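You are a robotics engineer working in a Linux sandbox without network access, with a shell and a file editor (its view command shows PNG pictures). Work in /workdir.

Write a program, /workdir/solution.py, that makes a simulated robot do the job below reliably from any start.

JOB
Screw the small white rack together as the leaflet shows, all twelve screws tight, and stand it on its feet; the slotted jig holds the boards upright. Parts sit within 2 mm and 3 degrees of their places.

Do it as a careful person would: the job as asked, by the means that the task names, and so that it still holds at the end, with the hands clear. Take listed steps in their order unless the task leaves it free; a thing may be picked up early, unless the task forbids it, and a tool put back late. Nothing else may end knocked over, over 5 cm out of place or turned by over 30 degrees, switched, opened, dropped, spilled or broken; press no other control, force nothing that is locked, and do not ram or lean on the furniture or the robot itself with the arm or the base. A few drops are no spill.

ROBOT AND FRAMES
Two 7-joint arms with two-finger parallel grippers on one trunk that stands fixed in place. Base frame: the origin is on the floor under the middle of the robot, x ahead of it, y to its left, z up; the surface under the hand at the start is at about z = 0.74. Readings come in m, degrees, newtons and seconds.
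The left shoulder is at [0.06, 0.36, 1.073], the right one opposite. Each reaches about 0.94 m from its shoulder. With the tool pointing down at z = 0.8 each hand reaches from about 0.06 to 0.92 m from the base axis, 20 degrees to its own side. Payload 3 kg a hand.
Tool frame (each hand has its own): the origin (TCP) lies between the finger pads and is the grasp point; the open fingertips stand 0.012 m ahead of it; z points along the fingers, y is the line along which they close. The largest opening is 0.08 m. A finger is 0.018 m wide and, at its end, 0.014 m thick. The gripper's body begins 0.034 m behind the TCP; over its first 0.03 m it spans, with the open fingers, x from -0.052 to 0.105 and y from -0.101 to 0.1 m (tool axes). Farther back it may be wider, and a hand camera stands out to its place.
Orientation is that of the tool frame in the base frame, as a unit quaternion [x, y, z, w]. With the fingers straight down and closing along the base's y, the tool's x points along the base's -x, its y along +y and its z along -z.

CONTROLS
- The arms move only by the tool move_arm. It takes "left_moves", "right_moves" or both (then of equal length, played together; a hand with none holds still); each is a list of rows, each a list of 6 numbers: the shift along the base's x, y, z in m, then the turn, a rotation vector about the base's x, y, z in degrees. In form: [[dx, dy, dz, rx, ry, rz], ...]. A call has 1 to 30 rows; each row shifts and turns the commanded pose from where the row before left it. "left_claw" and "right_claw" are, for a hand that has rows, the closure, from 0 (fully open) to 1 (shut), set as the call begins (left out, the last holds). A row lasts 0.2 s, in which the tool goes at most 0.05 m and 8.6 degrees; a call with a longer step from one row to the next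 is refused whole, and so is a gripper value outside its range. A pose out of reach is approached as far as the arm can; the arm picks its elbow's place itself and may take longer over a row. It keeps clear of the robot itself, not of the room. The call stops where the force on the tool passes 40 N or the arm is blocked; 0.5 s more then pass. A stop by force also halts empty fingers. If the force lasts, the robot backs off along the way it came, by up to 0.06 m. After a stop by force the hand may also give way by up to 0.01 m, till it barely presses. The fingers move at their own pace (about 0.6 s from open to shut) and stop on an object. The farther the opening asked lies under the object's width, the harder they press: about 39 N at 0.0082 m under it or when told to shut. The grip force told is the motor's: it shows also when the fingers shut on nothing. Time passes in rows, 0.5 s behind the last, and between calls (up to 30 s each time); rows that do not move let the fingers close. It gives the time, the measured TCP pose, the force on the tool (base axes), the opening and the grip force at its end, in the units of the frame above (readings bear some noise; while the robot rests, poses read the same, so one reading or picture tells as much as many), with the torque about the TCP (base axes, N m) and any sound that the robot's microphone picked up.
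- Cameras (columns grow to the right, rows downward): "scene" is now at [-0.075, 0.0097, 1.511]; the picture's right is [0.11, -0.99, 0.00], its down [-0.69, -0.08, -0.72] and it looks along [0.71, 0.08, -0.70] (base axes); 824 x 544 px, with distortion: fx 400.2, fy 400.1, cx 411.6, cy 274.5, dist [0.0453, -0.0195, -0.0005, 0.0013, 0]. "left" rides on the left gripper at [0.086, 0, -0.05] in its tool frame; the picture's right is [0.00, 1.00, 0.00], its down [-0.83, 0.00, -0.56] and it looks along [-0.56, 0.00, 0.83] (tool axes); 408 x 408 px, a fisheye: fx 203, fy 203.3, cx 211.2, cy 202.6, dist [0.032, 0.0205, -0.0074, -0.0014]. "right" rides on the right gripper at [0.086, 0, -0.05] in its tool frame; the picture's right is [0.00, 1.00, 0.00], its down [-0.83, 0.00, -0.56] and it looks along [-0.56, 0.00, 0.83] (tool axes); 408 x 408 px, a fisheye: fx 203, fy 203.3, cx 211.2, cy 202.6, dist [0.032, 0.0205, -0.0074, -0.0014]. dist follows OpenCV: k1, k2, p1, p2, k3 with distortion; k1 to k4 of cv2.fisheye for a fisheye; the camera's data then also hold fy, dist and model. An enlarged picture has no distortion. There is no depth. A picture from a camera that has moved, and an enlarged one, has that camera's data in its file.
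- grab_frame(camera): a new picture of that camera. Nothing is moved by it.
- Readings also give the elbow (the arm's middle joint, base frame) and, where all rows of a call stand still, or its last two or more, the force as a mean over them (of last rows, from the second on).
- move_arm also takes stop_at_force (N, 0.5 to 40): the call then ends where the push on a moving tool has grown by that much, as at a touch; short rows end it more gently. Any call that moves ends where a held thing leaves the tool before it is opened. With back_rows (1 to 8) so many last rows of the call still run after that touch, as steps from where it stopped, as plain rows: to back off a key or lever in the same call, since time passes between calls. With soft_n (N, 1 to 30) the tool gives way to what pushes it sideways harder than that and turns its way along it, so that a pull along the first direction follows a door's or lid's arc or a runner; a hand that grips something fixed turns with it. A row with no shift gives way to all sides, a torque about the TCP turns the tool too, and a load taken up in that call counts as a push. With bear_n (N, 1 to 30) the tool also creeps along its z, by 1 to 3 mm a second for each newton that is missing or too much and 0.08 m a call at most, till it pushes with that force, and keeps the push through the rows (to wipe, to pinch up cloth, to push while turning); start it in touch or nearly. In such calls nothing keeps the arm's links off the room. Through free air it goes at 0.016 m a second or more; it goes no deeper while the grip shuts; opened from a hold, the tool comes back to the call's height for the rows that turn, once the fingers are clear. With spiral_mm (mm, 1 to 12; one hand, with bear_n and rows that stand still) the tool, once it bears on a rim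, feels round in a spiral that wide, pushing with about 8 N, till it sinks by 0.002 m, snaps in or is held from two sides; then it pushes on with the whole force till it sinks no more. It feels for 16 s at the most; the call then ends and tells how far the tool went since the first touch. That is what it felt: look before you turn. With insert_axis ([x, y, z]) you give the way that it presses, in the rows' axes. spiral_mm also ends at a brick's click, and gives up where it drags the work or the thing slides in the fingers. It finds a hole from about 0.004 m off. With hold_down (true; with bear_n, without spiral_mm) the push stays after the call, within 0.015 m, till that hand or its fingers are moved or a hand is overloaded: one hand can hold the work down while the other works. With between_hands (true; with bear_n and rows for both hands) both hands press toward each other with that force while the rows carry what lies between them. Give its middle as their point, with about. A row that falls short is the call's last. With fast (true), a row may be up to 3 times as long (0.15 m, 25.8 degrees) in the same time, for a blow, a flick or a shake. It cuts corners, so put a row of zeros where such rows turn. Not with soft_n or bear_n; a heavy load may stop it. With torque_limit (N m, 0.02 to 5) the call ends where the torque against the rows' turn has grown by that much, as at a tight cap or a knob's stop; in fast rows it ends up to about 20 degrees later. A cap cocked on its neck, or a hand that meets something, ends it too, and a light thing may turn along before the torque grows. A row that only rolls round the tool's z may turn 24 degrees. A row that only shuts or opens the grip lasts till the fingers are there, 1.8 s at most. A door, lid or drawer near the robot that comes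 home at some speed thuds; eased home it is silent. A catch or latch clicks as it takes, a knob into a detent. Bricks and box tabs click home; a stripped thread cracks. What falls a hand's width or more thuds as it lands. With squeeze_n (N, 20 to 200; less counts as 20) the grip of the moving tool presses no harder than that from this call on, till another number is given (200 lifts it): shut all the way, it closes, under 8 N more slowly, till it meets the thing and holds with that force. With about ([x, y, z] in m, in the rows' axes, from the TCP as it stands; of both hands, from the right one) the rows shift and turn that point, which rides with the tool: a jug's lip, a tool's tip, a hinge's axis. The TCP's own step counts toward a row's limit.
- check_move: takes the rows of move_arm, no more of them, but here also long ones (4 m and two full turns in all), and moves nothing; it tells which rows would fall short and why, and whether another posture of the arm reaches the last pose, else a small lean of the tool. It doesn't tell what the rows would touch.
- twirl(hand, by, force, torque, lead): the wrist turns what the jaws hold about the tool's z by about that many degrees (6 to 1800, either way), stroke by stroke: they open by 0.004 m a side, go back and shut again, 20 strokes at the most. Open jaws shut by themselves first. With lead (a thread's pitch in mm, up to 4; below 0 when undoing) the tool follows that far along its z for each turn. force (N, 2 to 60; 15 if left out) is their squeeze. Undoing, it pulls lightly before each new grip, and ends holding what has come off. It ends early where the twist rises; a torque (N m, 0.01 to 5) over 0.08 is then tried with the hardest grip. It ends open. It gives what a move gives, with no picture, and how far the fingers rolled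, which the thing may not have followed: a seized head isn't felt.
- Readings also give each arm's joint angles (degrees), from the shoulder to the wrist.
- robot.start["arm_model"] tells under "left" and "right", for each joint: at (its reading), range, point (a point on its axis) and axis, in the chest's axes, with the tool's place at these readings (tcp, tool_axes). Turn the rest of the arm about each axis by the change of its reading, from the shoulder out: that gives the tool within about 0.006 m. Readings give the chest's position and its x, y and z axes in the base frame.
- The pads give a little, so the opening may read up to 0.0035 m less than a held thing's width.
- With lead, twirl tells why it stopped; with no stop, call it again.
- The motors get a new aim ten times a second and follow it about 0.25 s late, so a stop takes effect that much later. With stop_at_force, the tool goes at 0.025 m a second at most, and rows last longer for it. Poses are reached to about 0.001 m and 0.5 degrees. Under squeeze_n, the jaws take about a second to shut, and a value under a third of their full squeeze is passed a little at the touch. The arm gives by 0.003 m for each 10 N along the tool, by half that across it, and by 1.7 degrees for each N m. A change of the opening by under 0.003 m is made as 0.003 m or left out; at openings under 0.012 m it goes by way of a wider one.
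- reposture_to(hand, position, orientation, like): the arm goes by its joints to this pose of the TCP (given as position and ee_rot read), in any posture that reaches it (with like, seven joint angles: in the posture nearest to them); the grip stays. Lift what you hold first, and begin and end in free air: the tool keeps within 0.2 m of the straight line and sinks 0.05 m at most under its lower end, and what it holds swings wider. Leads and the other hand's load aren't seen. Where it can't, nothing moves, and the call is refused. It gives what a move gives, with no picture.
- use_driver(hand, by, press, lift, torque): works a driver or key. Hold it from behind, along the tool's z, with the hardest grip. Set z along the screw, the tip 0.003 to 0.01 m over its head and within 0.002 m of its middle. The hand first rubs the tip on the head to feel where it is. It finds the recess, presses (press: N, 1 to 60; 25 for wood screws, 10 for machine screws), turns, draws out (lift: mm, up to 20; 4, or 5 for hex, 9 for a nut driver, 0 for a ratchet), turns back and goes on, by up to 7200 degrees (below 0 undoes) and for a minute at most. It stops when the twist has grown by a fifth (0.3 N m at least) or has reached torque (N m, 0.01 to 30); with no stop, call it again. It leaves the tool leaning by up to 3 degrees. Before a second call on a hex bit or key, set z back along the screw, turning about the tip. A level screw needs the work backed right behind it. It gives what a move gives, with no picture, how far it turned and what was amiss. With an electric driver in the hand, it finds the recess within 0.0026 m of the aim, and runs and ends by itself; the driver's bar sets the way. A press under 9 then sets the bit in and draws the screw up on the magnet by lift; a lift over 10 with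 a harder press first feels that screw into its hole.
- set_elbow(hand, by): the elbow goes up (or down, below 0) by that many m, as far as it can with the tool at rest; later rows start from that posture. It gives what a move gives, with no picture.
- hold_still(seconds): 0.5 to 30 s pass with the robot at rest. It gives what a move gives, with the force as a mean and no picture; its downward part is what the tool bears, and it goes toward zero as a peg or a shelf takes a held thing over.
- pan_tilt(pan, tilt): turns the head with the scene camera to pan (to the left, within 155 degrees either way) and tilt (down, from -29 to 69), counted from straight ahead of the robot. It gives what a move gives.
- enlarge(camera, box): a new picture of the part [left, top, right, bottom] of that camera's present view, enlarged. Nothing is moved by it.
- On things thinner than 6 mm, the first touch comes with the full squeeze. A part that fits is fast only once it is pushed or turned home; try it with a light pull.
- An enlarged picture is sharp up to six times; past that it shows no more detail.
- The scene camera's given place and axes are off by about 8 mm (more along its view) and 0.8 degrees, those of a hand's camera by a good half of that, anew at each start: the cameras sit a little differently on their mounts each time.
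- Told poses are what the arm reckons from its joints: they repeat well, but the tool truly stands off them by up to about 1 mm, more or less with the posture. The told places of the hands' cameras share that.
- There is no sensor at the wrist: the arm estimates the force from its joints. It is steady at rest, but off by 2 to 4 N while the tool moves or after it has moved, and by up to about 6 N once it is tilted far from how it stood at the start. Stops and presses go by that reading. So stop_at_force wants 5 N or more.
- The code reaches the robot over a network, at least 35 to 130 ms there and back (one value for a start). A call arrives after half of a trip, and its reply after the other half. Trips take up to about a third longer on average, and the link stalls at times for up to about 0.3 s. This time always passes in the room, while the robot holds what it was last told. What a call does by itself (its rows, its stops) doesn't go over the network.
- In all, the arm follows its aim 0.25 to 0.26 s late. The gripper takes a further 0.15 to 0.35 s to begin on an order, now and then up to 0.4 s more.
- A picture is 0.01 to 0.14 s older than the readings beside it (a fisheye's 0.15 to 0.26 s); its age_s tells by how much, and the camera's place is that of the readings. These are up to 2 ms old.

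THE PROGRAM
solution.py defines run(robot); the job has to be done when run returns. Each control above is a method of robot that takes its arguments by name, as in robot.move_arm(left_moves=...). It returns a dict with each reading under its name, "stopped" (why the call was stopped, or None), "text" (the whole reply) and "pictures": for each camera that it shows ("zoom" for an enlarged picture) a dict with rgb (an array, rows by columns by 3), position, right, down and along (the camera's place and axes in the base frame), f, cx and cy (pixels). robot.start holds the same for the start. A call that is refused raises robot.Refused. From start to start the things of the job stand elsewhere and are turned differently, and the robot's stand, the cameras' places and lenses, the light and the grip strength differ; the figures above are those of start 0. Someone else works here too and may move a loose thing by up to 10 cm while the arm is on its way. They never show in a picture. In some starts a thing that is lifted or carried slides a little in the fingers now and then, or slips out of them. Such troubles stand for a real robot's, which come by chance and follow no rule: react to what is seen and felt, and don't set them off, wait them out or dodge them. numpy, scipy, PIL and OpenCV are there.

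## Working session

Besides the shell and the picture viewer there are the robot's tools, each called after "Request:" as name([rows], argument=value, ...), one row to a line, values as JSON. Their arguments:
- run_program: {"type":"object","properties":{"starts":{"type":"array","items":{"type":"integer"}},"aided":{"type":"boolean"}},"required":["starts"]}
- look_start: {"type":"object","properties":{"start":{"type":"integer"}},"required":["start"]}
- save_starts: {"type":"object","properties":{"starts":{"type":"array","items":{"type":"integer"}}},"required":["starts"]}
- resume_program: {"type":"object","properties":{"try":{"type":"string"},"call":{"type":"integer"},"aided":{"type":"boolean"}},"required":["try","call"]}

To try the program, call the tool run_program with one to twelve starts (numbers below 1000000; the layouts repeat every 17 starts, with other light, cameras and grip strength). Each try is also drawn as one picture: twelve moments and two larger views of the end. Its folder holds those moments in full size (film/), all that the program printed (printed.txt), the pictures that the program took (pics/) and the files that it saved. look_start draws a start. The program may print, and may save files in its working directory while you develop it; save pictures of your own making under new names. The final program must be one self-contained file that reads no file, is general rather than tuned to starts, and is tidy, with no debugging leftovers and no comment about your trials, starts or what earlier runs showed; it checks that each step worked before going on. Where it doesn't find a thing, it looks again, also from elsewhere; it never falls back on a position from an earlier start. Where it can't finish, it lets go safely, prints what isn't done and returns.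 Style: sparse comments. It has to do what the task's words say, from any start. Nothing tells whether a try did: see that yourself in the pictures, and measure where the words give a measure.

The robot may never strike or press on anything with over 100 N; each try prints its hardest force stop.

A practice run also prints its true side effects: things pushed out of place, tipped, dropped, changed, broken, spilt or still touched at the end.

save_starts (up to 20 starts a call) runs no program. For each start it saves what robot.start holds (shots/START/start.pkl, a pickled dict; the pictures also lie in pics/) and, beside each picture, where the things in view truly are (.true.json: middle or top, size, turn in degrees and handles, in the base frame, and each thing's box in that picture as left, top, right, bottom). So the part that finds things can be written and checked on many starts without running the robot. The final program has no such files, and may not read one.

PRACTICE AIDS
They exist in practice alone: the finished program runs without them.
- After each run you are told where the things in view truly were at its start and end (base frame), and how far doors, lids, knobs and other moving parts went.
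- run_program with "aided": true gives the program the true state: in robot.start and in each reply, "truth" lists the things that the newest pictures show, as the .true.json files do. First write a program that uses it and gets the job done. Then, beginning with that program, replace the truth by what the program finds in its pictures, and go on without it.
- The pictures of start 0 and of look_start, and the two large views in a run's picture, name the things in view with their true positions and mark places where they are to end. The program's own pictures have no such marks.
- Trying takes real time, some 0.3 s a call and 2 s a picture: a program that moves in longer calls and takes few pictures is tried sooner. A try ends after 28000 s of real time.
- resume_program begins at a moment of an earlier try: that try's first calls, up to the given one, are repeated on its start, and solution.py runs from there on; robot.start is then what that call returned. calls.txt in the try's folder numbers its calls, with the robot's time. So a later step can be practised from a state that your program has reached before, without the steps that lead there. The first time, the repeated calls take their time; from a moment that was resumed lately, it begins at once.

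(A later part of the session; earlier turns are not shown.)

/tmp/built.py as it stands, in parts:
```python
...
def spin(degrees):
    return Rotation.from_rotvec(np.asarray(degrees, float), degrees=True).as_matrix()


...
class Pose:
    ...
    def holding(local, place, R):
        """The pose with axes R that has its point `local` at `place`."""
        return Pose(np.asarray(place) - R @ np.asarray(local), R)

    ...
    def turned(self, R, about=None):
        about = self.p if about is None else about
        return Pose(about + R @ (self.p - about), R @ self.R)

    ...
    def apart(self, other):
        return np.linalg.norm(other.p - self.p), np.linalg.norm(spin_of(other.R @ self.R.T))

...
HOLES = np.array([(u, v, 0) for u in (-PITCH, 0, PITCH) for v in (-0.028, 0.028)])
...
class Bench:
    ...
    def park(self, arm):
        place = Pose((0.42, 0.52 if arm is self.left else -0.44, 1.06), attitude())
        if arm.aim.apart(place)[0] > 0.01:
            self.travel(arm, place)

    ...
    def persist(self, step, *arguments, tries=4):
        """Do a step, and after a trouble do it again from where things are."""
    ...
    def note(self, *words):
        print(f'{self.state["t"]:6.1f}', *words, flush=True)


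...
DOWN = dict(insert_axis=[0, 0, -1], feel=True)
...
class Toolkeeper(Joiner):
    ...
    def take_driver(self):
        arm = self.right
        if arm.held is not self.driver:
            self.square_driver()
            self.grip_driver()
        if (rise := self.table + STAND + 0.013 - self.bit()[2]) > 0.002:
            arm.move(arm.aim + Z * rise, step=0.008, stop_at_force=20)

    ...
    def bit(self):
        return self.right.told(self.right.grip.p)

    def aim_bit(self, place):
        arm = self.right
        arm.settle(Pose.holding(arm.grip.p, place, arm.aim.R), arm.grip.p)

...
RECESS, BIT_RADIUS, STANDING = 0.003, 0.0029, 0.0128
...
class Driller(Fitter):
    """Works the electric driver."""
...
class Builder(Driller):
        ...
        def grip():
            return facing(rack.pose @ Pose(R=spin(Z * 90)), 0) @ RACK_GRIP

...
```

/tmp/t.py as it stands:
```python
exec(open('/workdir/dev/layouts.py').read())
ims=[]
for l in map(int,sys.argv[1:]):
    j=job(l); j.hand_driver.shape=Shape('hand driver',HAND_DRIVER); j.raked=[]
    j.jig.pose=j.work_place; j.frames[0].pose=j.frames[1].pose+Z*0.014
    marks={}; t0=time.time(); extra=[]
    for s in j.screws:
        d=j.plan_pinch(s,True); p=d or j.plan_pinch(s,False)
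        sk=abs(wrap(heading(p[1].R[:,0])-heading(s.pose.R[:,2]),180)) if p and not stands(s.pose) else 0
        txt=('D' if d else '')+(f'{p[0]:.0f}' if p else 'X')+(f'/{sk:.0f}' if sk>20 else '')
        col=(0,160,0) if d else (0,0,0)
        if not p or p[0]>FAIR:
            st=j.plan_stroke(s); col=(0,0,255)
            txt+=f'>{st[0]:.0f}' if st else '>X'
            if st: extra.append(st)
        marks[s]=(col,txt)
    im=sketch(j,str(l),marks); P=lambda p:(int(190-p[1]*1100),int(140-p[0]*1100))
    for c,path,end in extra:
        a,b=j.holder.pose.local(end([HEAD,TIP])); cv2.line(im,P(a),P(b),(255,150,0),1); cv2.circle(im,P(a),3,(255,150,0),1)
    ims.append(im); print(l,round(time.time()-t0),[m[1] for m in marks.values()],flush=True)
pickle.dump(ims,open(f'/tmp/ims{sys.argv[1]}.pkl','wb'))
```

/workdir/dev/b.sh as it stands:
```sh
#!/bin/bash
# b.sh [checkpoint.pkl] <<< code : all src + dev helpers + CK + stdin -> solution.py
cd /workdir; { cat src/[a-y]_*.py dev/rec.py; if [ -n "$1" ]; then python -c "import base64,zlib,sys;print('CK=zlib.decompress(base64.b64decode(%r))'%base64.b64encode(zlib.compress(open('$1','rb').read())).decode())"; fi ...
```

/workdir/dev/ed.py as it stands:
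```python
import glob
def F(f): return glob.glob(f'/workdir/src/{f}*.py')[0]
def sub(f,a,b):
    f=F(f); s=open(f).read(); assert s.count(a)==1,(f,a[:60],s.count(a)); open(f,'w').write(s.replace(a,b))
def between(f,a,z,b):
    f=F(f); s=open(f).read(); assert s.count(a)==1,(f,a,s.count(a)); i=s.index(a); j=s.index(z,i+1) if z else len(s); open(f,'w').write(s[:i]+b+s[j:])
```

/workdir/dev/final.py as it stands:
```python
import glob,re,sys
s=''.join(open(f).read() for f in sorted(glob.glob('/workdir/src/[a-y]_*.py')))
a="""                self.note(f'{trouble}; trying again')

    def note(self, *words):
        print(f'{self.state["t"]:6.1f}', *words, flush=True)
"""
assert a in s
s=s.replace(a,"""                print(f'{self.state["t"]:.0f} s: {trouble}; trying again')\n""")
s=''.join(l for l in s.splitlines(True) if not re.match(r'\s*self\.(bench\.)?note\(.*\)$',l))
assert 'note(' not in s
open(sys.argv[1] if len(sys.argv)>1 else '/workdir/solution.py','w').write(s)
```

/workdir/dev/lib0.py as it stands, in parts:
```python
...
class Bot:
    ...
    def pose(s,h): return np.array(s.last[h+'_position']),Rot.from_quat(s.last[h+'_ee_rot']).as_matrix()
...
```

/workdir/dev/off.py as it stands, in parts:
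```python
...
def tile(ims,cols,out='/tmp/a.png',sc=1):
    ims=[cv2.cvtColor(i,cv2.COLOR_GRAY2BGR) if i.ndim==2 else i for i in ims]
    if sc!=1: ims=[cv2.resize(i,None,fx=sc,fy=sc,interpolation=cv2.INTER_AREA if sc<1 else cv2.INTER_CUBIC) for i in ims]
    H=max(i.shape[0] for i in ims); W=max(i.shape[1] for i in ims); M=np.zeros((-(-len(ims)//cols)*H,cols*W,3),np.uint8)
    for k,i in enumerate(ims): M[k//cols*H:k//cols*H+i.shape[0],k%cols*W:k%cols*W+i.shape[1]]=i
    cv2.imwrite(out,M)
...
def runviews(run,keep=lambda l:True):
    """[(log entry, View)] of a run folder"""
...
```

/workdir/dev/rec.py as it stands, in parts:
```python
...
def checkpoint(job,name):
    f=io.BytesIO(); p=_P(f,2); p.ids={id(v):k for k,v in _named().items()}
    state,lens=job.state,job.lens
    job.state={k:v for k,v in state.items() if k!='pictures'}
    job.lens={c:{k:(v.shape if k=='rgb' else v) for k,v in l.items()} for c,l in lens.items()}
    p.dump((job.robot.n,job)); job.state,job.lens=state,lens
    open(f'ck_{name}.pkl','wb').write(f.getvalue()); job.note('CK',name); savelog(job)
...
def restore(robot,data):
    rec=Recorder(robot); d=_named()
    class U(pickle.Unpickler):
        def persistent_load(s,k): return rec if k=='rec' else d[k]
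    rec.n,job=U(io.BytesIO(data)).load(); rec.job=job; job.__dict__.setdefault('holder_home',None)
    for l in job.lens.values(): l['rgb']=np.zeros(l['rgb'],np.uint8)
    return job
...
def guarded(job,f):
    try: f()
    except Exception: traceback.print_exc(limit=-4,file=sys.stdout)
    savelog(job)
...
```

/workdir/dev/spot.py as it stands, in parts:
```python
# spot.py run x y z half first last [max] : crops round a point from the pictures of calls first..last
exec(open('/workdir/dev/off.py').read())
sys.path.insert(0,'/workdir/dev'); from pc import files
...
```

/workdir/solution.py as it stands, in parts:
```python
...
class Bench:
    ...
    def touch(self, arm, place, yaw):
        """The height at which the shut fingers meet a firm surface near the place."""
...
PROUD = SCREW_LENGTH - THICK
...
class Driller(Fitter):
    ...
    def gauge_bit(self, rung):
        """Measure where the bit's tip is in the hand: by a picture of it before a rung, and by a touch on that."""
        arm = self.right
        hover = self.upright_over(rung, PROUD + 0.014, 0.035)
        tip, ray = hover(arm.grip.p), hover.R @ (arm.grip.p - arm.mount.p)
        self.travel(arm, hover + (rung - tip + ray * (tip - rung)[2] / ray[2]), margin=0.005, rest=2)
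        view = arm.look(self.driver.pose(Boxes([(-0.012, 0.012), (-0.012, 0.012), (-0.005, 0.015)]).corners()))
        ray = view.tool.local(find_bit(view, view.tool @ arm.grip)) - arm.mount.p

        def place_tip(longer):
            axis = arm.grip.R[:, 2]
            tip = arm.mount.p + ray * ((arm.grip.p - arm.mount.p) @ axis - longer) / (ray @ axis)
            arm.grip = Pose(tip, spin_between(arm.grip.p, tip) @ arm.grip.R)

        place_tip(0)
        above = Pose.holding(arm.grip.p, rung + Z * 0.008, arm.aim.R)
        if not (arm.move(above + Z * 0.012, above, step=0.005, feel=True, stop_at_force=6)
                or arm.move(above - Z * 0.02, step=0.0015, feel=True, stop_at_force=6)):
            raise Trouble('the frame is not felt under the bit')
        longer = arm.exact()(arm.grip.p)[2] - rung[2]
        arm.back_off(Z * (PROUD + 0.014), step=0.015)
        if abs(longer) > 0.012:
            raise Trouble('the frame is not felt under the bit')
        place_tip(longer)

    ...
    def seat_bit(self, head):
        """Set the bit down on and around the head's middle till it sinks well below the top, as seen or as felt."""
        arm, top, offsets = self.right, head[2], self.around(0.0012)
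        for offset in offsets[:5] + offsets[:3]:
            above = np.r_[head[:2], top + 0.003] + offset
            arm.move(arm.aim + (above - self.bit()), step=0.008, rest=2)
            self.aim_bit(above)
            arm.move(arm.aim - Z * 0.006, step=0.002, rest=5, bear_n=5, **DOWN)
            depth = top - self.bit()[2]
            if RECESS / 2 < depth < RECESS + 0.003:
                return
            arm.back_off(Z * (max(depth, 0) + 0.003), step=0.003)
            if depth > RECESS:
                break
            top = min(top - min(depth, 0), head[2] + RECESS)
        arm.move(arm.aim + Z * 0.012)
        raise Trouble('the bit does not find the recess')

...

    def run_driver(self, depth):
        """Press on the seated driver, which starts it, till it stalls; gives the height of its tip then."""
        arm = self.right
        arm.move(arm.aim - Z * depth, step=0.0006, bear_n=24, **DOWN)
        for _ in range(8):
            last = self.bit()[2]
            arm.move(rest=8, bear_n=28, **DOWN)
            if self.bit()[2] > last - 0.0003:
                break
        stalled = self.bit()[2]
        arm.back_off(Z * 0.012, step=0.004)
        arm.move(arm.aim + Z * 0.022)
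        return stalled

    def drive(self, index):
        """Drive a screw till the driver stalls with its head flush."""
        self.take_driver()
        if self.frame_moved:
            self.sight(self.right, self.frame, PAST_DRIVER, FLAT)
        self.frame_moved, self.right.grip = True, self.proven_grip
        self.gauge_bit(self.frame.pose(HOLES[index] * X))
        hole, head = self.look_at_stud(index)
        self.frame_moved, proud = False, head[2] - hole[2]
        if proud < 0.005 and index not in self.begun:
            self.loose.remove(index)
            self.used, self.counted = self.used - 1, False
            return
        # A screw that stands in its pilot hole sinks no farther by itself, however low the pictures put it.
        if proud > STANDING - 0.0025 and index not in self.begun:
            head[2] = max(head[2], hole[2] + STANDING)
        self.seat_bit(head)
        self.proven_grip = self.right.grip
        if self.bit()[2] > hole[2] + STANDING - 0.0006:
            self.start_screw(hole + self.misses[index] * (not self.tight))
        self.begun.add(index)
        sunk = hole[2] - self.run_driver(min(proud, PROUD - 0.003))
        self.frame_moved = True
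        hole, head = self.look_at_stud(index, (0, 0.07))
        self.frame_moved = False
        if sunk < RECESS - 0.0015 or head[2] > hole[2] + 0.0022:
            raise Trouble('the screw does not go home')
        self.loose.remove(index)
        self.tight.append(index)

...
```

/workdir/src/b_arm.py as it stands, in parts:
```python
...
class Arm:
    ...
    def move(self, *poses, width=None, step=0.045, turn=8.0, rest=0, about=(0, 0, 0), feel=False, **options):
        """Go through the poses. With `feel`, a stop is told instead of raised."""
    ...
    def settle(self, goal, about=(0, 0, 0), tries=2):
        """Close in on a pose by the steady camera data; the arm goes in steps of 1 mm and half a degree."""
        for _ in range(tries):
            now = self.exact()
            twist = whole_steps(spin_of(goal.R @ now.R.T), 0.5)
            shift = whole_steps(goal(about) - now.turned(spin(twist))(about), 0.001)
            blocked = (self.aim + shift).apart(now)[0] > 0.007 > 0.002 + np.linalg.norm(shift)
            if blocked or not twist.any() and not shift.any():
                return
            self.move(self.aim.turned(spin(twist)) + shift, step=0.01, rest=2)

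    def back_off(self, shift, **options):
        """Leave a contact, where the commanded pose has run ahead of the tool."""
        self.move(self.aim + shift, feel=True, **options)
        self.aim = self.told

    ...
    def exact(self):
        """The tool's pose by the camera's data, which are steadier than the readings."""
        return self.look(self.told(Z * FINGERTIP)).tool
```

```bash
cd /workdir; python3 - <<'E'
exec(open('/workdir/dev/ed.py').read())
sub('b_','''            blocked = (self.aim + shift).apart(now)[0] > 0.007 > 0.002 + np.linalg.norm(shift)
''','''            blocked = attempt and self.aim.apart(now)[0] > 0.005
''')
sub('b_','''        for _ in range(tries):
            now = self.exact()''','''        for attempt in range(tries):
            now = self.exact()''')
E
dev/b.sh runs/058_start114/ck_8.pkl <<'E'
def run(robot):
    j=restore(robot,CK)
    def go():
        j.begun=set()
        for index in sorted(range(len(HOLES)), key=lambda k: j.frame.pose(HOLES[k]) @ [0.3, 1, 0]):
            j.persist(j.set_screw, index, tries=14)
        j.park(j.left); j.take_driver()
        checkpoint(j,'d')
    guarded(j,go)
E
```

```text
(no output)
```

Request:
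resume_program(try="058_start114", call=393)

```text
start 114: the program ran to its end; ended at 751 s after 158 calls; force stops 1, the hardest at 40 N; side effects: dr power is still touched; picture: runs/063_start114/film.png
truly, at the start (base frame, m): small ladder frame middle [0.645, 0.0, 0.747], turned -90.0 degrees; small shelf board middle [0.734, 0.46, 0.795], turned -5.0 degrees; small shelf board middle [0.73, 0.41, 0.795], turned -5.0 degrees; small shelf board middle [0.726, 0.36, 0.795], turned -5.0 degrees; small ladder frame middle [0.756, 0.26, 0.765], turned 173.0 degrees; black screw middle [0.658, -0.412, 0.743], turned 173.0 degrees; black screw middle [0.612, -0.407, 0.743], turned -170.0 degrees; cross screwdriver middle [0.824, -0.345, 0.843], turned -90.0 degrees; electric cross screwdriver middle [0.822, -0.256, 0.901], turned -90.0 degrees; screw holder middle [0.73, -0.3, 0.775], turned -90.0 degrees; way bar (green end pushed in: it drives in; red: o middle [0.817, -0.256, 0.85], slid to 0.005 (shut -0.005, open 0.005); slotted jig middle [0.795, -0.003, 0.76], turned -93.0 degrees; shelf board insert middle [0.723, 0.335, 0.755], turned -95.0 degrees
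truly, at the end (base frame, m): small ladder frame middle [0.627, 0.015, 0.925], turned 91.0 degrees; small shelf board middle [0.625, 0.096, 0.833], turned -89.0 degrees; small shelf board middle [0.627, -0.004, 0.833], turned 90.0 degrees; small shelf board middle [0.629, -0.104, 0.833], turned 92.0 degrees; small ladder frame middle [0.756, 0.26, 0.765], turned 173.0 degrees; black screw middle [0.751, -0.418, 0.743], turned 92.0 degrees; black screw middle [0.769, -0.341, 0.751], turned -2.0 degrees; black screw middle [0.626, -0.319, 0.77], turned 62.0 degrees; black screw middle [0.746, -0.378, 0.751], turned -25.0 degrees; electric cross screwdriver middle [0.82, -0.256, 0.977], turned -90.0 degrees; way bar (green end pushed in: it drives in; red: o middle [0.816, -0.256, 0.926], slid to 0.005 (shut -0.005, open 0.005); electric cross screwdriver shaft middle [0.821, -0.256, 0.873], turned to -0.1 degrees (shut 0.0, open 360.0); cross screwdriver middle [0.823, -0.347, 0.843], turned -90.0 degrees; screw holder middle [0.73, -0.302, 0.775], turned -90.0 degrees; slotted jig middle [0.627, -0.004, 0.76], turned -89.0 degrees; rack leaflet middle [1.06, 0.032, 0.873], turned -88.0 degrees
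truly, parts that move: way bar (green end pushed in: it drives in; red: o slides from -5 (shut) to 5 (open) mm: 5 at the start, 5 to 5 on the way, 5 at the end; electric cross screwdriver shaft turns from 0 (shut) to 360 (open) degrees: -0.1 at the start, -0.1 to -0.1 on the way, -0.1 at the end
```

```bash
cd /workdir; tail -2 runs/063_start114/notes.txt; grep -n "40 N\|passed" runs/063_start114/moves.txt | cut -c1-260; cat > /tmp/exp.py <<'E'
def seat_bit(self, head):
    arm, top = self.right, head[2]
    above = np.r_[head[:2], top + 0.003]
    arm.move(Pose.holding(arm.grip.p, self.bit(), spin(Z*YAW)@arm.aim.R), about=arm.grip.p, turn=4)
    arm.move(arm.aim + (above - self.bit()), step=0.008, rest=2)
    self.aim_bit(above)
    def done(name):
        self.note('EXP', name, (self.bit() - head) * 1e3, arm.force); return top - self.bit()[2] > RECESS/2
    arm.move(arm.aim - Z * 0.006, step=0.002, rest=5, bear_n=5, **DOWN)
    if done('base'): return
    for name in ORDER:
        if name=='firm': arm.move(rest=6, bear_n=8, **DOWN)
        elif name=='hard': arm.move(rest=6, bear_n=12, **DOWN)
        else: arm.move(*(arm.aim.turned(spin(Z*t), self.bit()) for t in (8,-8,0)), about=arm.grip.p, turn=4, rest=2, bear_n=6, **DOWN)
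        if done(name): return
    arm.back_off(Z * 0.004, step=0.003)
    old(self, head)
old=Driller.seat_bit; Driller.seat_bit=seat_bit
def run(robot):
    j=restore(robot,CK)
    def go():
        for index in sorted(j.loose): j.persist(j.drive, index, tries=3)
    guarded(j,go)
E
(echo "YAW=0; ORDER=['firm','twist','hard']"; cat /tmp/exp.py) | dev/b.sh runs/063_start114/ck_d.pkl
```

```text
 741.4 #546 driver turn 0
 751.4 #551 CK d
```

Request:
resume_program(try="063_start114", call=551)

```text
start 114: the program ran to its end; ended at 953 s after 154 calls; force stops 0; side effects: dr power is still touched; picture: runs/064_start114/film.png
truly, at the start (base frame, m): small ladder frame middle [0.645, 0.0, 0.747], turned -90.0 degrees; small shelf board middle [0.734, 0.46, 0.795], turned -5.0 degrees; small shelf board middle [0.73, 0.41, 0.795], turned -5.0 degrees; small shelf board middle [0.726, 0.36, 0.795], turned -5.0 degrees; small ladder frame middle [0.756, 0.26, 0.765], turned 173.0 degrees; black screw middle [0.658, -0.412, 0.743], turned 173.0 degrees; black screw middle [0.612, -0.407, 0.743], turned -170.0 degrees; cross screwdriver middle [0.824, -0.345, 0.843], turned -90.0 degrees; electric cross screwdriver middle [0.822, -0.256, 0.901], turned -90.0 degrees; screw holder middle [0.73, -0.3, 0.775], turned -90.0 degrees; way bar (green end pushed in: it drives in; red: o middle [0.817, -0.256, 0.85], slid to 0.005 (shut -0.005, open 0.005); slotted jig middle [0.795, -0.003, 0.76], turned -93.0 degrees; shelf board insert middle [0.723, 0.335, 0.755], turned -95.0 degrees
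truly, at the end (base frame, m): small ladder frame middle [0.627, 0.016, 0.925], turned 91.0 degrees; small shelf board middle [0.625, 0.096, 0.833], turned -85.0 degrees; small shelf board middle [0.627, -0.004, 0.833], turned -89.0 degrees; small shelf board middle [0.629, -0.104, 0.833], turned -90.0 degrees; small ladder frame middle [0.756, 0.26, 0.765], turned 173.0 degrees; black screw middle [0.597, 0.096, 0.917], turned -117.0 degrees; black screw middle [0.599, -0.004, 0.917], turned -163.0 degrees; black screw middle [0.656, -0.103, 0.917], turned 109.0 degrees; black screw middle [0.769, -0.341, 0.751], turned -2.0 degrees; black screw middle [0.655, -0.003, 0.917], turned 176.0 degrees; black screw middle [0.653, 0.096, 0.917], turned 168.0 degrees; black screw middle [0.626, -0.319, 0.77], turned 62.0 degrees; electric cross screwdriver middle [0.626, 0.032, 1.116], turned -65.0 degrees; way bar (green end pushed in: it drives in; red: o middle [0.622, 0.03, 1.065], slid to 0.005 (shut -0.005, open 0.005); electric cross screwdriver shaft middle [0.626, 0.031, 1.012], turned to -16345.9 degrees (shut 0.0, open 360.0); slotted jig middle [0.627, -0.004, 0.76], turned -89.0 degrees
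truly, parts that move: way bar (green end pushed in: it drives in; red: o slides from -5 (shut) to 5 (open) mm: 5 at the start, 5 to 5 on the way, 5 at the end; electric cross screwdriver shaft turns from 0 (shut) to 360 (open) degrees: -0.1 at the start, -16345.9 to -0.1 on the way, -16345.9 at the end
```

```bash
cd /workdir; R=$(ls -d runs/* | tail -1); cat $R/printed.txt; grep -E "EXP|seat|trying|pressed" $R/notes.txt | cut -c1-100
```

```text
 768.4 #565 EXP base [-1.1235  0.8725 -2.1949] [0.3 2.1 2. ]
 801.6 #592 EXP base [-1.0742  0.396  -2.1601] [-3.1  3.2  2.8]
 835.4 #619 EXP base [-1.5384  0.2003 -2.1331] [2.3 2.4 1.4]
 866.6 #643 EXP base [-1.1435  0.5249 -2.8475] [0.5 0.9 2.9]
 899.7 #667 EXP base [-0.2641  0.2843 -0.5416] [0.3 0.3 0.8]
 901.5 #668 EXP firm [-0.2533 -0.1559 -0.642 ] [-0.2  0.1  5.1]
 904.7 #669 EXP twist [-0.4389  0.1762 -2.5437] [-0.7  2.2 -1.1]
 937.0 #695 EXP base [-0.6517  0.2679 -3.0504] [0.4 0.3 2.8]
```

```bash
cd /workdir; (echo "YAW=6; ORDER=['twist','twist','firm','hard']"; cat /tmp/exp.py | sed 's/sorted(j.loose)/sorted(j.loose)[::-1]/') | dev/b.sh runs/063_start114/ck_d.pkl
```

```text
(no output)
```

Request:
resume_program(try="063_start114", call=551)

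```text
start 114: the program ran to its end; ended at 982 s after 177 calls; force stops 0; side effects: dr power is still touched; picture: runs/065_start114/film.png
truly, at the start (base frame, m): small ladder frame middle [0.645, 0.0, 0.747], turned -90.0 degrees; small shelf board middle [0.734, 0.46, 0.795], turned -5.0 degrees; small shelf board middle [0.73, 0.41, 0.795], turned -5.0 degrees; small shelf board middle [0.726, 0.36, 0.795], turned -5.0 degrees; small ladder frame middle [0.756, 0.26, 0.765], turned 173.0 degrees; black screw middle [0.658, -0.412, 0.743], turned 173.0 degrees; black screw middle [0.612, -0.407, 0.743], turned -170.0 degrees; cross screwdriver middle [0.824, -0.345, 0.843], turned -90.0 degrees; electric cross screwdriver middle [0.822, -0.256, 0.901], turned -90.0 degrees; screw holder middle [0.73, -0.3, 0.775], turned -90.0 degrees; way bar (green end pushed in: it drives in; red: o middle [0.817, -0.256, 0.85], slid to 0.005 (shut -0.005, open 0.005); slotted jig middle [0.795, -0.003, 0.76], turned -93.0 degrees; shelf board insert middle [0.723, 0.335, 0.755], turned -95.0 degrees
truly, at the end (base frame, m): small ladder frame middle [0.627, 0.016, 0.925], turned 91.0 degrees; small shelf board middle [0.626, 0.096, 0.833], turned -85.0 degrees; small shelf board middle [0.627, -0.004, 0.833], turned -88.0 degrees; small shelf board middle [0.629, -0.104, 0.833], turned -90.0 degrees; small ladder frame middle [0.756, 0.26, 0.765], turned 173.0 degrees; black screw middle [0.601, -0.104, 0.917], turned -85.0 degrees; black screw middle [0.658, -0.412, 0.743], turned 173.0 degrees; black screw middle [0.598, 0.096, 0.917], turned -120.0 degrees; black screw middle [0.751, -0.418, 0.743], turned 92.0 degrees; black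 screw middle [0.599, -0.004, 0.917], turned -149.0 degrees; black screw middle [0.657, -0.103, 0.917], turned 82.0 degrees; black screw middle [0.769, -0.341, 0.751], turned -2.0 degrees; black screw middle [0.655, -0.003, 0.917], turned 179.0 degrees; black screw middle [0.654, 0.096, 0.917], turned 147.0 degrees; black screw middle [0.626, -0.319, 0.77], turned 62.0 degrees; black screw middle [0.746, -0.378, 0.751], turned -25.0 degrees
truly, parts that move: way bar (green end pushed in: it drives in; red: o slides from -5 (shut) to 5 (open) mm: 5 at the start, 5 to 5 on the way, 5 at the end; electric cross screwdriver shaft turns from 0 (shut) to 360 (open) degrees: -5560.4 at the start, -22616.2 to -5560.4 on the way, -22616.2 at the end
```

```bash
cd /workdir; R=$(ls -d runs/* | tail -1); cat $R/printed.txt; grep -E "EXP|seat|trying|pressed" $R/notes.txt | cut -c1-100; (echo "YAW=-6; ORDER=['twist','twist','firm','hard']"; cat /tmp/exp.py | sed 's/sorted(j.loose)/[1,3,5,0,2,4]/') | dev/b.sh runs/063_start114/ck_d.pkl
```

```text
 769.6 #565 EXP base [-1.5373  1.1004 -2.6781] [-1.1  0.7  1.7]
 800.9 #589 EXP base [-1.027  -0.6763 -0.1167] [-0.7  1.7  1.4]
 803.5 #590 EXP twist [-0.8041 -0.2706 -2.0187] [ 0.9 -1.9  2.1]
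 836.6 #616 EXP base [-0.1968 -0.0025 -1.9668] [1.6 3.1 2.2]
 867.5 #640 EXP base [-0.7276  0.2686 -2.4442] [-1.1  1.5  4.1]
 902.0 #667 EXP base [-0.4002  0.498  -2.0719] [ 1.   0.7 -1.8]
 915.1 #676 the screw does not go home; trying again
 933.2 #693 EXP base [-0.7048 -0.3134 -1.7866] [0.  0.1 1.7]
 964.0 #717 EXP base [-1.0333 -0.3467  0.2376] [-0.2  0.8  0.6]
 966.8 #718 EXP twist [-1.0962 -0.0538 -1.5636] [0.3 1.9 0.1]
```

Request:
resume_program(try="063_start114", call=551)

```text
start 114: the program ran to its end; ended at 932 s after 142 calls; force stops 0; side effects: dr power is still touched; picture: runs/066_start114/film.png
truly, at the start (base frame, m): small ladder frame middle [0.645, 0.0, 0.747], turned -90.0 degrees; small shelf board middle [0.734, 0.46, 0.795], turned -5.0 degrees; small shelf board middle [0.73, 0.41, 0.795], turned -5.0 degrees; small shelf board middle [0.726, 0.36, 0.795], turned -5.0 degrees; small ladder frame middle [0.756, 0.26, 0.765], turned 173.0 degrees; black screw middle [0.658, -0.412, 0.743], turned 173.0 degrees; black screw middle [0.612, -0.407, 0.743], turned -170.0 degrees; cross screwdriver middle [0.824, -0.345, 0.843], turned -90.0 degrees; electric cross screwdriver middle [0.822, -0.256, 0.901], turned -90.0 degrees; screw holder middle [0.73, -0.3, 0.775], turned -90.0 degrees; way bar (green end pushed in: it drives in; red: o middle [0.817, -0.256, 0.85], slid to 0.005 (shut -0.005, open 0.005); slotted jig middle [0.795, -0.003, 0.76], turned -93.0 degrees; shelf board insert middle [0.723, 0.335, 0.755], turned -95.0 degrees
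truly, at the end (base frame, m): small ladder frame middle [0.627, 0.016, 0.925], turned 91.0 degrees; small shelf board middle [0.625, 0.096, 0.833], turned -95.0 degrees; small shelf board middle [0.627, -0.003, 0.833], turned -89.0 degrees; small shelf board middle [0.629, -0.104, 0.833], turned -76.0 degrees; small ladder frame middle [0.756, 0.26, 0.765], turned 173.0 degrees; black screw middle [0.601, -0.104, 0.917], turned 93.0 degrees; black screw middle [0.597, 0.096, 0.917], turned -84.0 degrees; black screw middle [0.751, -0.418, 0.743], turned 92.0 degrees; black screw middle [0.599, -0.004, 0.917], turned -147.0 degrees; black screw middle [0.657, -0.103, 0.917], turned 109.0 degrees; black screw middle [0.769, -0.341, 0.751], turned -2.0 degrees; black screw middle [0.655, -0.003, 0.93], turned -21.0 degrees; black screw middle [0.653, 0.097, 0.93], turned -56.0 degrees; black screw middle [0.626, -0.319, 0.77], turned 62.0 degrees; black screw middle [0.746, -0.378, 0.751], turned -25.0 degrees; electric cross screwdriver middle [0.599, -0.017, 1.132], turned -73.0 degrees
truly, parts that move: way bar (green end pushed in: it drives in; red: o slides from -5 (shut) to 5 (open) mm: 5 at the start, 5 to 5 on the way, 5 at the end; electric cross screwdriver shaft turns from 0 (shut) to 360 (open) degrees: -2704.6 at the start, -14990.8 to -2704.6 on the way, -14990.8 at the end
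Traceback (most recent call last):
  File "solution.py", line 2756, in guarded
    try: f()
         ~^^
  File "solution.py", line 2788, in go
    for index in [1,3,5,0,2,4]: j.persist(j.drive, index, tries=3)
                                ~~~~~~~~~^^^^^^^^^^^^^^^^^^^^^^^^^
  File "solution.py", line 1203, in persist
    raise Failure(trouble) from None
<run_path>.Failure: the tip of the bit does not show
```

```bash
cd /workdir; R=$(ls -d runs/* | tail -1); cat $R/printed.txt; grep -E "EXP|seat|trying|pressed" $R/notes.txt | cut -c1-100; grep -n "stopped\|force on" runs/063_start114/moves.txt | grep -v "as much as" | cut -c1-300
```

```text
Traceback (most recent call last):
  File "solution.py", line 2756, in guarded
    try: f()
         ~^^
  File "solution.py", line 2788, in go
    for index in [1,3,5,0,2,4]: j.persist(j.drive, index, tries=3)
                                ~~~~~~~~~^^^^^^^^^^^^^^^^^^^^^^^^^
  File "solution.py", line 1203, in persist
    raise Failure(trouble) from None
<run_path>.Failure: the tip of the bit does not show
 771.2 #568 EXP base [-1.938   0.6733 -2.6021] [-2.2  1.1  1.4]
 805.8 #595 EXP base [-0.0124  0.7986 -2.0208] [-1.1  2.3  1.6]
 839.1 #619 EXP base [-0.2142  0.9813 -2.5698] [-1.3  3.1  1.3]
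 870.4 #643 EXP base [-1.1854 -0.062  -2.3216] [-0.2  2.   2.1]
 902.3 #669 EXP base [ 0.4271 -0.0384 -7.8931] [-0.3 -0.3 -1. ]
 923.1 #681 the hole is not where it was; trying again
 927.3 #687 the tip of the bit does not show; trying again
```

```bash
cd /workdir; tail -22 runs/066_start114/notes.txt | cut -c1-130; tail -24 runs/066_start114/moves.txt | cut -c1-200; cat > /tmp/q5.py <<'E'
exec(open('/workdir/dev/off.py').read())
V=runviews('runs/066_start114',lambda l:l['n']>=655)
print([l['n'] for l,v in V])
ims=[]
for l,v in V:
    im=cv2.imread(l['file'])
    if im.std(axis=(0,1)).mean()>12: cv2.putText(im,str(l['n']),(3,14),0,.5,(0,255,255),1); ims.append(im)
tile(ims,4,sc=0.75)
E
python3 /tmp/q5.py
```

```text
 846.3 #621 run -2.6151699319626465 [-1.8  1.1 25.1] [-0.34, 0.0, 0.41]
 848.5 #622 run -2.7151699319626355 [-2.3  0.  25.3] [-0.29, 0.13, 0.71]
 854.8 #629 stud 5 [-0.6037 -0.0047  0.    ] [ 0.2189  0.2047 -0.2656]
 856.8 #631 bit [-0.084  -0.4048  0.    ]
 862.5 #635 bit [ 0.0437  0.0024 -0.0823]
 865.4 #639 stud 0 [ 0.2378 -0.0523  0.    ] [ 1.2045  0.9356 12.8401]
 870.4 #643 EXP base [-1.1854 -0.062  -2.3216] [-0.2  2.   2.1]
 877.5 #645 run -2.8730913842460737 [-3.9  0.  23.7] [-0.49, 0.14, 0.64]
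 879.7 #646 run -2.970178247776345 [-1.9 -0.3 25.6] [-0.39, 0.35, 0.68]
 886.1 #653 stud 0 [0.0399 0.5583 0.    ] [ 0.026  -0.0486  0.269 ]
 888.1 #655 bit [-1.7715 -0.0973 -0.    ]
 891.9 #658 bit [  5.6412   0.3098 -10.5925]
 894.8 #662 stud 2 [ 0.0925 -0.1836  0.    ] [ 0.1628 -0.3765 13.0033]
 902.3 #669 EXP base [ 0.4271 -0.0384 -7.8931] [-0.3 -0.3 -1. ]
 909.5 #671 run -46.08998723621005 [-2.   0.8 -1.9] [0.03, -0.12, -0.02]
 911.7 #672 run -94.37289705985418 [ 0.5 -2.  -0.5] [-0.44, 0.08, 0.1]
 913.9 #673 run -104.4689339240057 [ 3.8 -2.9 24.6] [-0.88, 0.33, -0.02]
 916.0 #674 run -104.66754168205405 [ 4.9 -3.4 24.8] [-0.75, 0.24, 0.02]
 923.1 #681 the hole is not where it was; trying again
 925.1 #685 edges first frame 281 0.96 [ 0.6265 -0.0035  0.9325] [ 0.    0.   91.21]
 927.3 #687 the tip of the bit does not show; trying again
 929.2 #691 edges first frame 159 0.45 [ 0.6258 -0.0068  0.9325] [ 0.    0.   91.82]
654 move_arm r [0.6121, -0.0087, 1.1589] q [16.3, 1.0, 16.9, 116.9, -20.6, 28.5, 31.0] F [-0.5, 1.1, -4.0] w 0.042  
656 move_arm r [0.6282, -0.0026, 1.1392] q [16.4, 5.0, 16.5, 114.9, -23.5, 26.9, 33.0] F [1.2, 0.6, -1.6] w 0.042 stopped in row 8 (right hand): the force on the tool changed by as much as was asked; 
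658 move_arm r [0.6282, -0.0029, 1.1692] q [16.3, 3.5, 16.9, 112.4, -20.5, 30.7, 30.2] F [-0.6, 0.8, -2.8] w 0.042  
659 move_arm r [0.6744, -0.0707, 1.1695] q [11.8, 4.6, 14.1, 111.3, -13.6, 29.5, 18.9] F [0.1, 1.1, -0.8] w 0.042  
661 move_arm r [0.6557, -0.003, 1.1693] q [16.6, 7.7, 15.8, 106.9, -20.9, 32.5, 29.7] F [-0.8, 2.3, -3.2] w 0.042  
663 move_arm r [0.6566, -0.0028, 1.169] q [18.5, 8.3, 14.7, 105.5, -26.3, 35.6, 39.4] F [-1.3, 0.5, -4.4] w 0.042  
664 move_arm r [0.6546, -0.0032, 1.1558] q [18.5, 8.5, 14.5, 107.0, -27.3, 33.9, 40.5] F [-0.9, 3.6, -0.9] w 0.042  
666 move_arm r [0.6555, -0.0045, 1.1552] q [18.3, 8.6, 14.5, 106.8, -26.5, 34.3, 39.8] F [0.2, 1.2, -0.1] w 0.042  
668 move_arm r [0.6568, -0.0045, 1.1554] q [18.3, 8.8, 14.5, 106.5, -26.5, 34.4, 39.7] F [0.3, 0.8, -0.6] w 0.042  
669 move_arm r [0.6566, -0.0044, 1.1443] q [18.4, 9.3, 14.3, 107.5, -27.5, 33.1, 40.7] F [-0.3, -0.3, -1.0] w 0.042  
670 move_arm r [0.6552, -0.0034, 1.1244] q [18.6, 10.1, 13.8, 109.4, -29.0, 30.0, 42.2] F [0.6, 1.9, 24.5] w 0.042  
671 move_arm r [0.656, -0.0048, 1.0931] q [19.3, 12.1, 12.6, 110.9, -32.8, 27.5, 45.7] F [-2.0, 0.8, -1.9] w 0.042  
672 move_arm r [0.6567, -0.0064, 1.0448] q [20.8, 15.7, 10.1, 112.6, -39.0, 23.2, 51.2] F [0.5, -2.0, -0.5] w 0.042  
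673 move_arm r [0.658, -0.0062, 1.0347] q [21.4, 16.8, 9.3, 112.6, -40.6, 22.2, 52.6] F [3.8, -2.9, 24.6] w 0.042  
674 move_arm r [0.6579, -0.0058, 1.0345] q [21.6, 16.8, 9.1, 112.6, -41.0, 22.1, 53.0] F [4.9, -3.4, 24.8] w 0.042  
675 move_arm r [0.6577, -0.0059, 1.0345] q [21.6, 16.7, 9.1, 112.7, -40.9, 22.1, 53.1] F [2.0, -2.2, 3.7] w 0.042  
676 move_arm r [0.6562, -0.0051, 1.0531] q [20.7, 15.0, 10.5, 112.5, -37.7, 23.8, 50.2] F [-0.2, 0.1, -2.1] w 0.042  
677 move_arm r [0.6544, -0.0019, 1.1666] q [17.1, 7.7, 15.4, 107.3, -20.0, 32.3, 30.0] F [-0.5, 0.8, -0.6] w 0.042  
678 move_arm r [0.6548, -0.0035, 1.1687] q [17.1, 7.6, 15.4, 106.9, -20.2, 33.0, 29.2] F [-0.1, 0.6, -1.9] w 0.042  
680 move_arm r [0.6748, -0.0707, 1.1688] q [12.4, 4.8, 13.6, 110.9, -13.8, 30.2, 19.2] F [-1.8, 2.0, -3.0] w 0.042  
682 move_arm r [0.6282, -0.0037, 1.3067] q [17.0, 2.2, 17.6, 93.4, -14.4, 52.0, 23.9] F [-1.4, 0.9, -1.8] w 0.042  
686 move_arm r [0.6126, -0.0092, 1.1686] q [16.4, 0.7, 16.9, 115.3, -18.6, 31.2, 29.0] F [1.5, 1.4, -1.6] w 0.042  
688 move_arm r [0.6273, -0.0031, 1.3068] q [17.0, 1.8, 17.5, 94.2, -14.0, 51.0, 23.8] F [-0.5, 2.6, -4.2] w 0.042  
692 move_arm r [0.6121, -0.0127, 1.1687] q [16.3, 0.2, 16.8, 116.0, -18.1, 30.8, 28.7] F [-1.5, 0.3, -1.6] w 0.042  
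[655, 657, 660, 662, 665, 667, 679, 681, 683, 684, 685, 687, 689, 690, 691, 693]
```

View /tmp/a.png

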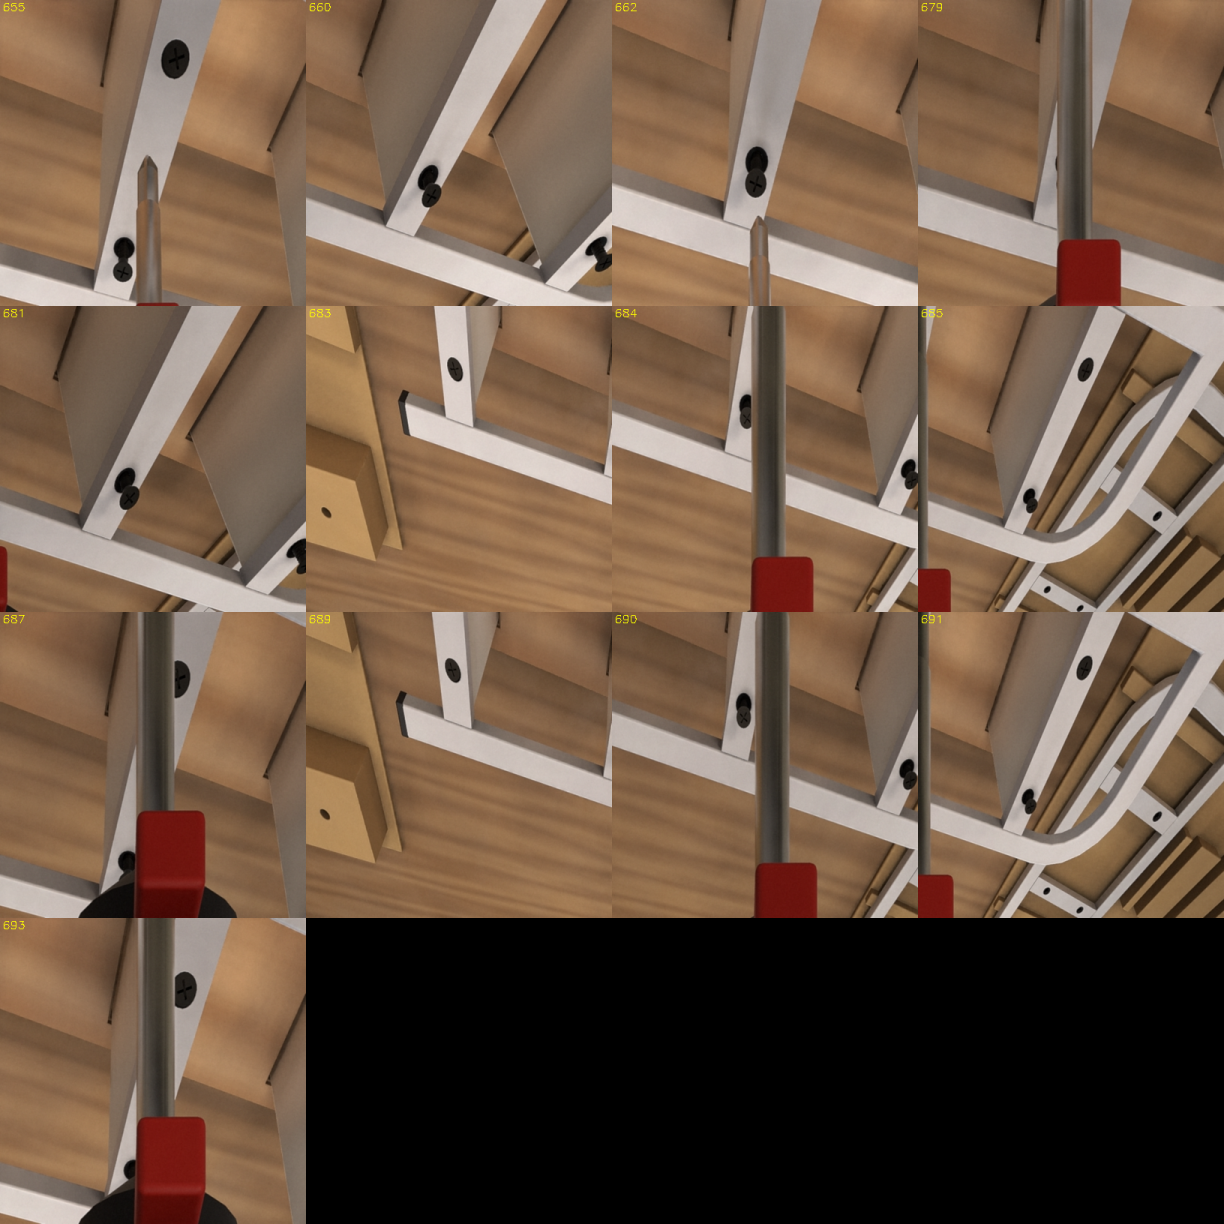

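```bash
cd /workdir; python3 - <<'E'
exec(open('/workdir/dev/ed.py').read())
sub('j_d','''        if not (arm.move(above + Z * 0.012, above, step=0.005, feel=True, stop_at_force=6)
                or arm.move(above - Z * 0.02, step=0.0015, feel=True, stop_at_force=6)):
''','''        # The force reading jumps as the arm turns downward, so only the second, slow move counts as the touch.
        arm.move(above + Z * 0.012, above, step=0.005, feel=True, stop_at_force=8)
        if not arm.move(above - Z * 0.02, step=0.0015, feel=True, stop_at_force=6):
''')
sub('j_d','''        """Set the bit down on and around the head's middle till it sinks well below the top, as seen or as felt."""''',
'''        """Wiggle the bit on and around the head's middle till it sinks well below the top, as seen or as felt."""''')
sub('j_d','''            depth = top - self.bit()[2]
            self.note('seat\'''','''            top = np.clip(self.bit()[2], top, head[2] + RECESS)
            if self.bit()[2] > top - RECESS / 2:
                arm.move(*(arm.aim.turned(spin(Z * turn), self.bit()) for turn in (8, -8, 0)),
                         about=arm.grip.p, turn=4, rest=2, bear_n=6, **DOWN)
            depth = top - self.bit()[2]
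            self.note('seat\'''')
sub('j_d','''                break
            top = min(top - min(depth, 0), head[2] + RECESS)
''','''                break
''')
sub('j_d','''    def run_driver(self, depth):
        """Press on the seated driver, which starts it, till it stalls; gives the height of its tip then."""''',
'''    def run_driver(self, depth, floor):
        """Press on the seated driver, which starts it, till it stalls or passes the floor; gives its tip's height."""''')
sub('j_d','''            last = self.bit()[2]
            arm.move(rest=8''','''            if (last := self.bit()[2]) < floor:
                break
            arm.move(rest=8''')
sub('j_d','''        arm.back_off(Z * 0.012, step=0.004)
''','''        arm.back_off(Z * (0.012 + max(floor - stalled, 0)), step=0.004)
''')
sub('j_d','''self.run_driver(min(proud, PROUD - 0.003))''','''self.run_driver(min(proud, PROUD - 0.003), hole[2] - 3 * RECESS)''')
sub('j_d','''        if sunk < RECESS - 0.0015 or head''','''        if not RECESS / 2 < sunk < 3 * RECESS or head''')
E
grep -h " run " runs/05[5-8]*/notes.txt | awk '{print int($4)}' | sort -n | uniq -c | head -8; python3 dev/final.py; python3 dev/lint.py; diff /tmp/solution_062.py solution.py; for t in s1 k4 k5; do timeout 250 python3 /tmp/$t.py 2>&1 | tail -2 | cut -c1-200; done; cmp solution.py /tmp/solution_062.py
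```

```text
      4 -5
     12 -4
    142 -3
    392 -2
      3 -1
      2 0
      3 9
      1 10
unused screw_marks 861 {'shape'}
uncalled __call__
uncalled __matmul__
uncalled __sub__
uncalled __getitem__
attr never read set()
undefined top u
undefined top v
undefined top ys
undefined top x
undefined top y
420c420
<         for _ in range(tries):
---
>         for attempt in range(tries):
424c424,425
<             if not twist.any() and not shift.any():
---
>             blocked = attempt and self.aim.apart(now)[0] > 0.005
>             if blocked or not twist.any() and not shift.any():
1334c1335
<         """Measure how the held thing sits in the fingers."""
---
>         """Measure how the held thing sits in the fingers, in which it may have slid down."""
1337,1339c1338,1341
<         thing.pose = views[0].tool @ arm.grip
<         self.fit(thing, views, FREE)
<         arm.grip = views[0].tool.inverse() @ thing.pose
---
>         tool = views[0].tool
>         _, thing.pose = max((self.measure(thing, tool @ arm.grip - Z * slid, views, FREE, 0.006)
>                              for slid in (0, 0.002, 0.004, 0.006)), key=lambda fit: fit[0])
>         arm.grip = tool.inverse() @ thing.pose
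2396,2397c2398,2400
<         if not (arm.move(above + Z * 0.012, above, step=0.005, feel=True, stop_at_force=6)
<                 or arm.move(above - Z * 0.02, step=0.0015, feel=True, stop_at_force=6)):
---
>         # The force reading jumps as the arm turns downward, so only the second, slow move counts as the touch.
>         arm.move(above + Z * 0.012, above, step=0.005, feel=True, stop_at_force=8)
>         if not arm.move(above - Z * 0.02, step=0.0015, feel=True, stop_at_force=6):
2416c2419
<         """Set the bit down on and around the head's middle till it sinks well below the top, as seen or as felt."""
---
>         """Wiggle the bit on and around the head's middle till it sinks well below the top, as seen or as felt."""
2422a2426,2429
>             top = np.clip(self.bit()[2], top, head[2] + RECESS)
>             if self.bit()[2] > top - RECESS / 2:
>                 arm.move(*(arm.aim.turned(spin(Z * turn), self.bit()) for turn in (8, -8, 0)),
>                          about=arm.grip.p, turn=4, rest=2, bear_n=6, **DOWN)
2429d2435
<             top = min(top - min(depth, 0), head[2] + RECESS)
2448,2449c2454,2455
<     def run_driver(self, depth):
<         """Press on the seated driver, which starts it, till it stalls; gives the height of its tip then."""
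---
>     def run_driver(self, depth, floor):
>         """Press on the seated driver, which starts it, till it stalls or passes the floor; gives its tip's height."""
2453c2459,2460
<             last = self.bit()[2]
---
>             if (last := self.bit()[2]) < floor:
>                 break
2458c2465
<         arm.back_off(Z * 0.012, step=0.004)
---
>         arm.back_off(Z * (0.012 + max(floor - stalled, 0)), step=0.004)
2483c2490
<         sunk = hole[2] - self.run_driver(min(proud, PROUD - 0.003))
---
>         sunk = hole[2] - self.run_driver(min(proud, PROUD - 0.003), hole[2] - 3 * RECESS)
2487c2494
<         if sunk < RECESS - 0.0015 or head[2] > hole[2] + 0.0022:
---
>         if not RECESS / 2 < sunk < 3 * RECESS or head[2] > hole[2] + 0.0022:
    standing 1.0
['jig', 'holder', 'driver', 'hand driver', 'insert', 'backdrop', 'backdrop', 'rack']
    raked
True
[-0.079 -0.172  0.005] 1 0.0 | [-0.079 -0.172  0.005] 1 0.0 | [-0.079 -0.172  0.005] 1 0.0 | [-0.079 -0.172  0.005] 1 0.0 | [-0.079 -0.172  0.005] 1 0.0 | [-0.079 -0.172  0.005] 1 0.0 | NONE NONE 
[-0.079 -0.14   0.005] 0 0.0 | [-0.079 -0.14   0.005] 0 0.0 | [-0.079 -0.14   0.005] 0 0.0 | [-0.079 -0.14   0.005] 0 0.0 | [-0.079 -0.14   0.005] 0 0.0 | [-0.079 -0.14   0.005] 0 0.0 | [-0.036 -0.14 
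solution.py /tmp/solution_062.py differ: byte 17320, line 420
```

```bash
cd /workdir; cp solution.py /tmp/solution_067.py; cp -r src /tmp/src_067; grep -c "note(" solution.py; tail -3 solution.py
```

```text
0
            print(f'Stopped: {trouble}. Not done:', '; '.join(dict.fromkeys(name for name, *_ in steps[number:])))
            return
    print('The rack is screwed together and stands on its feet.')
```

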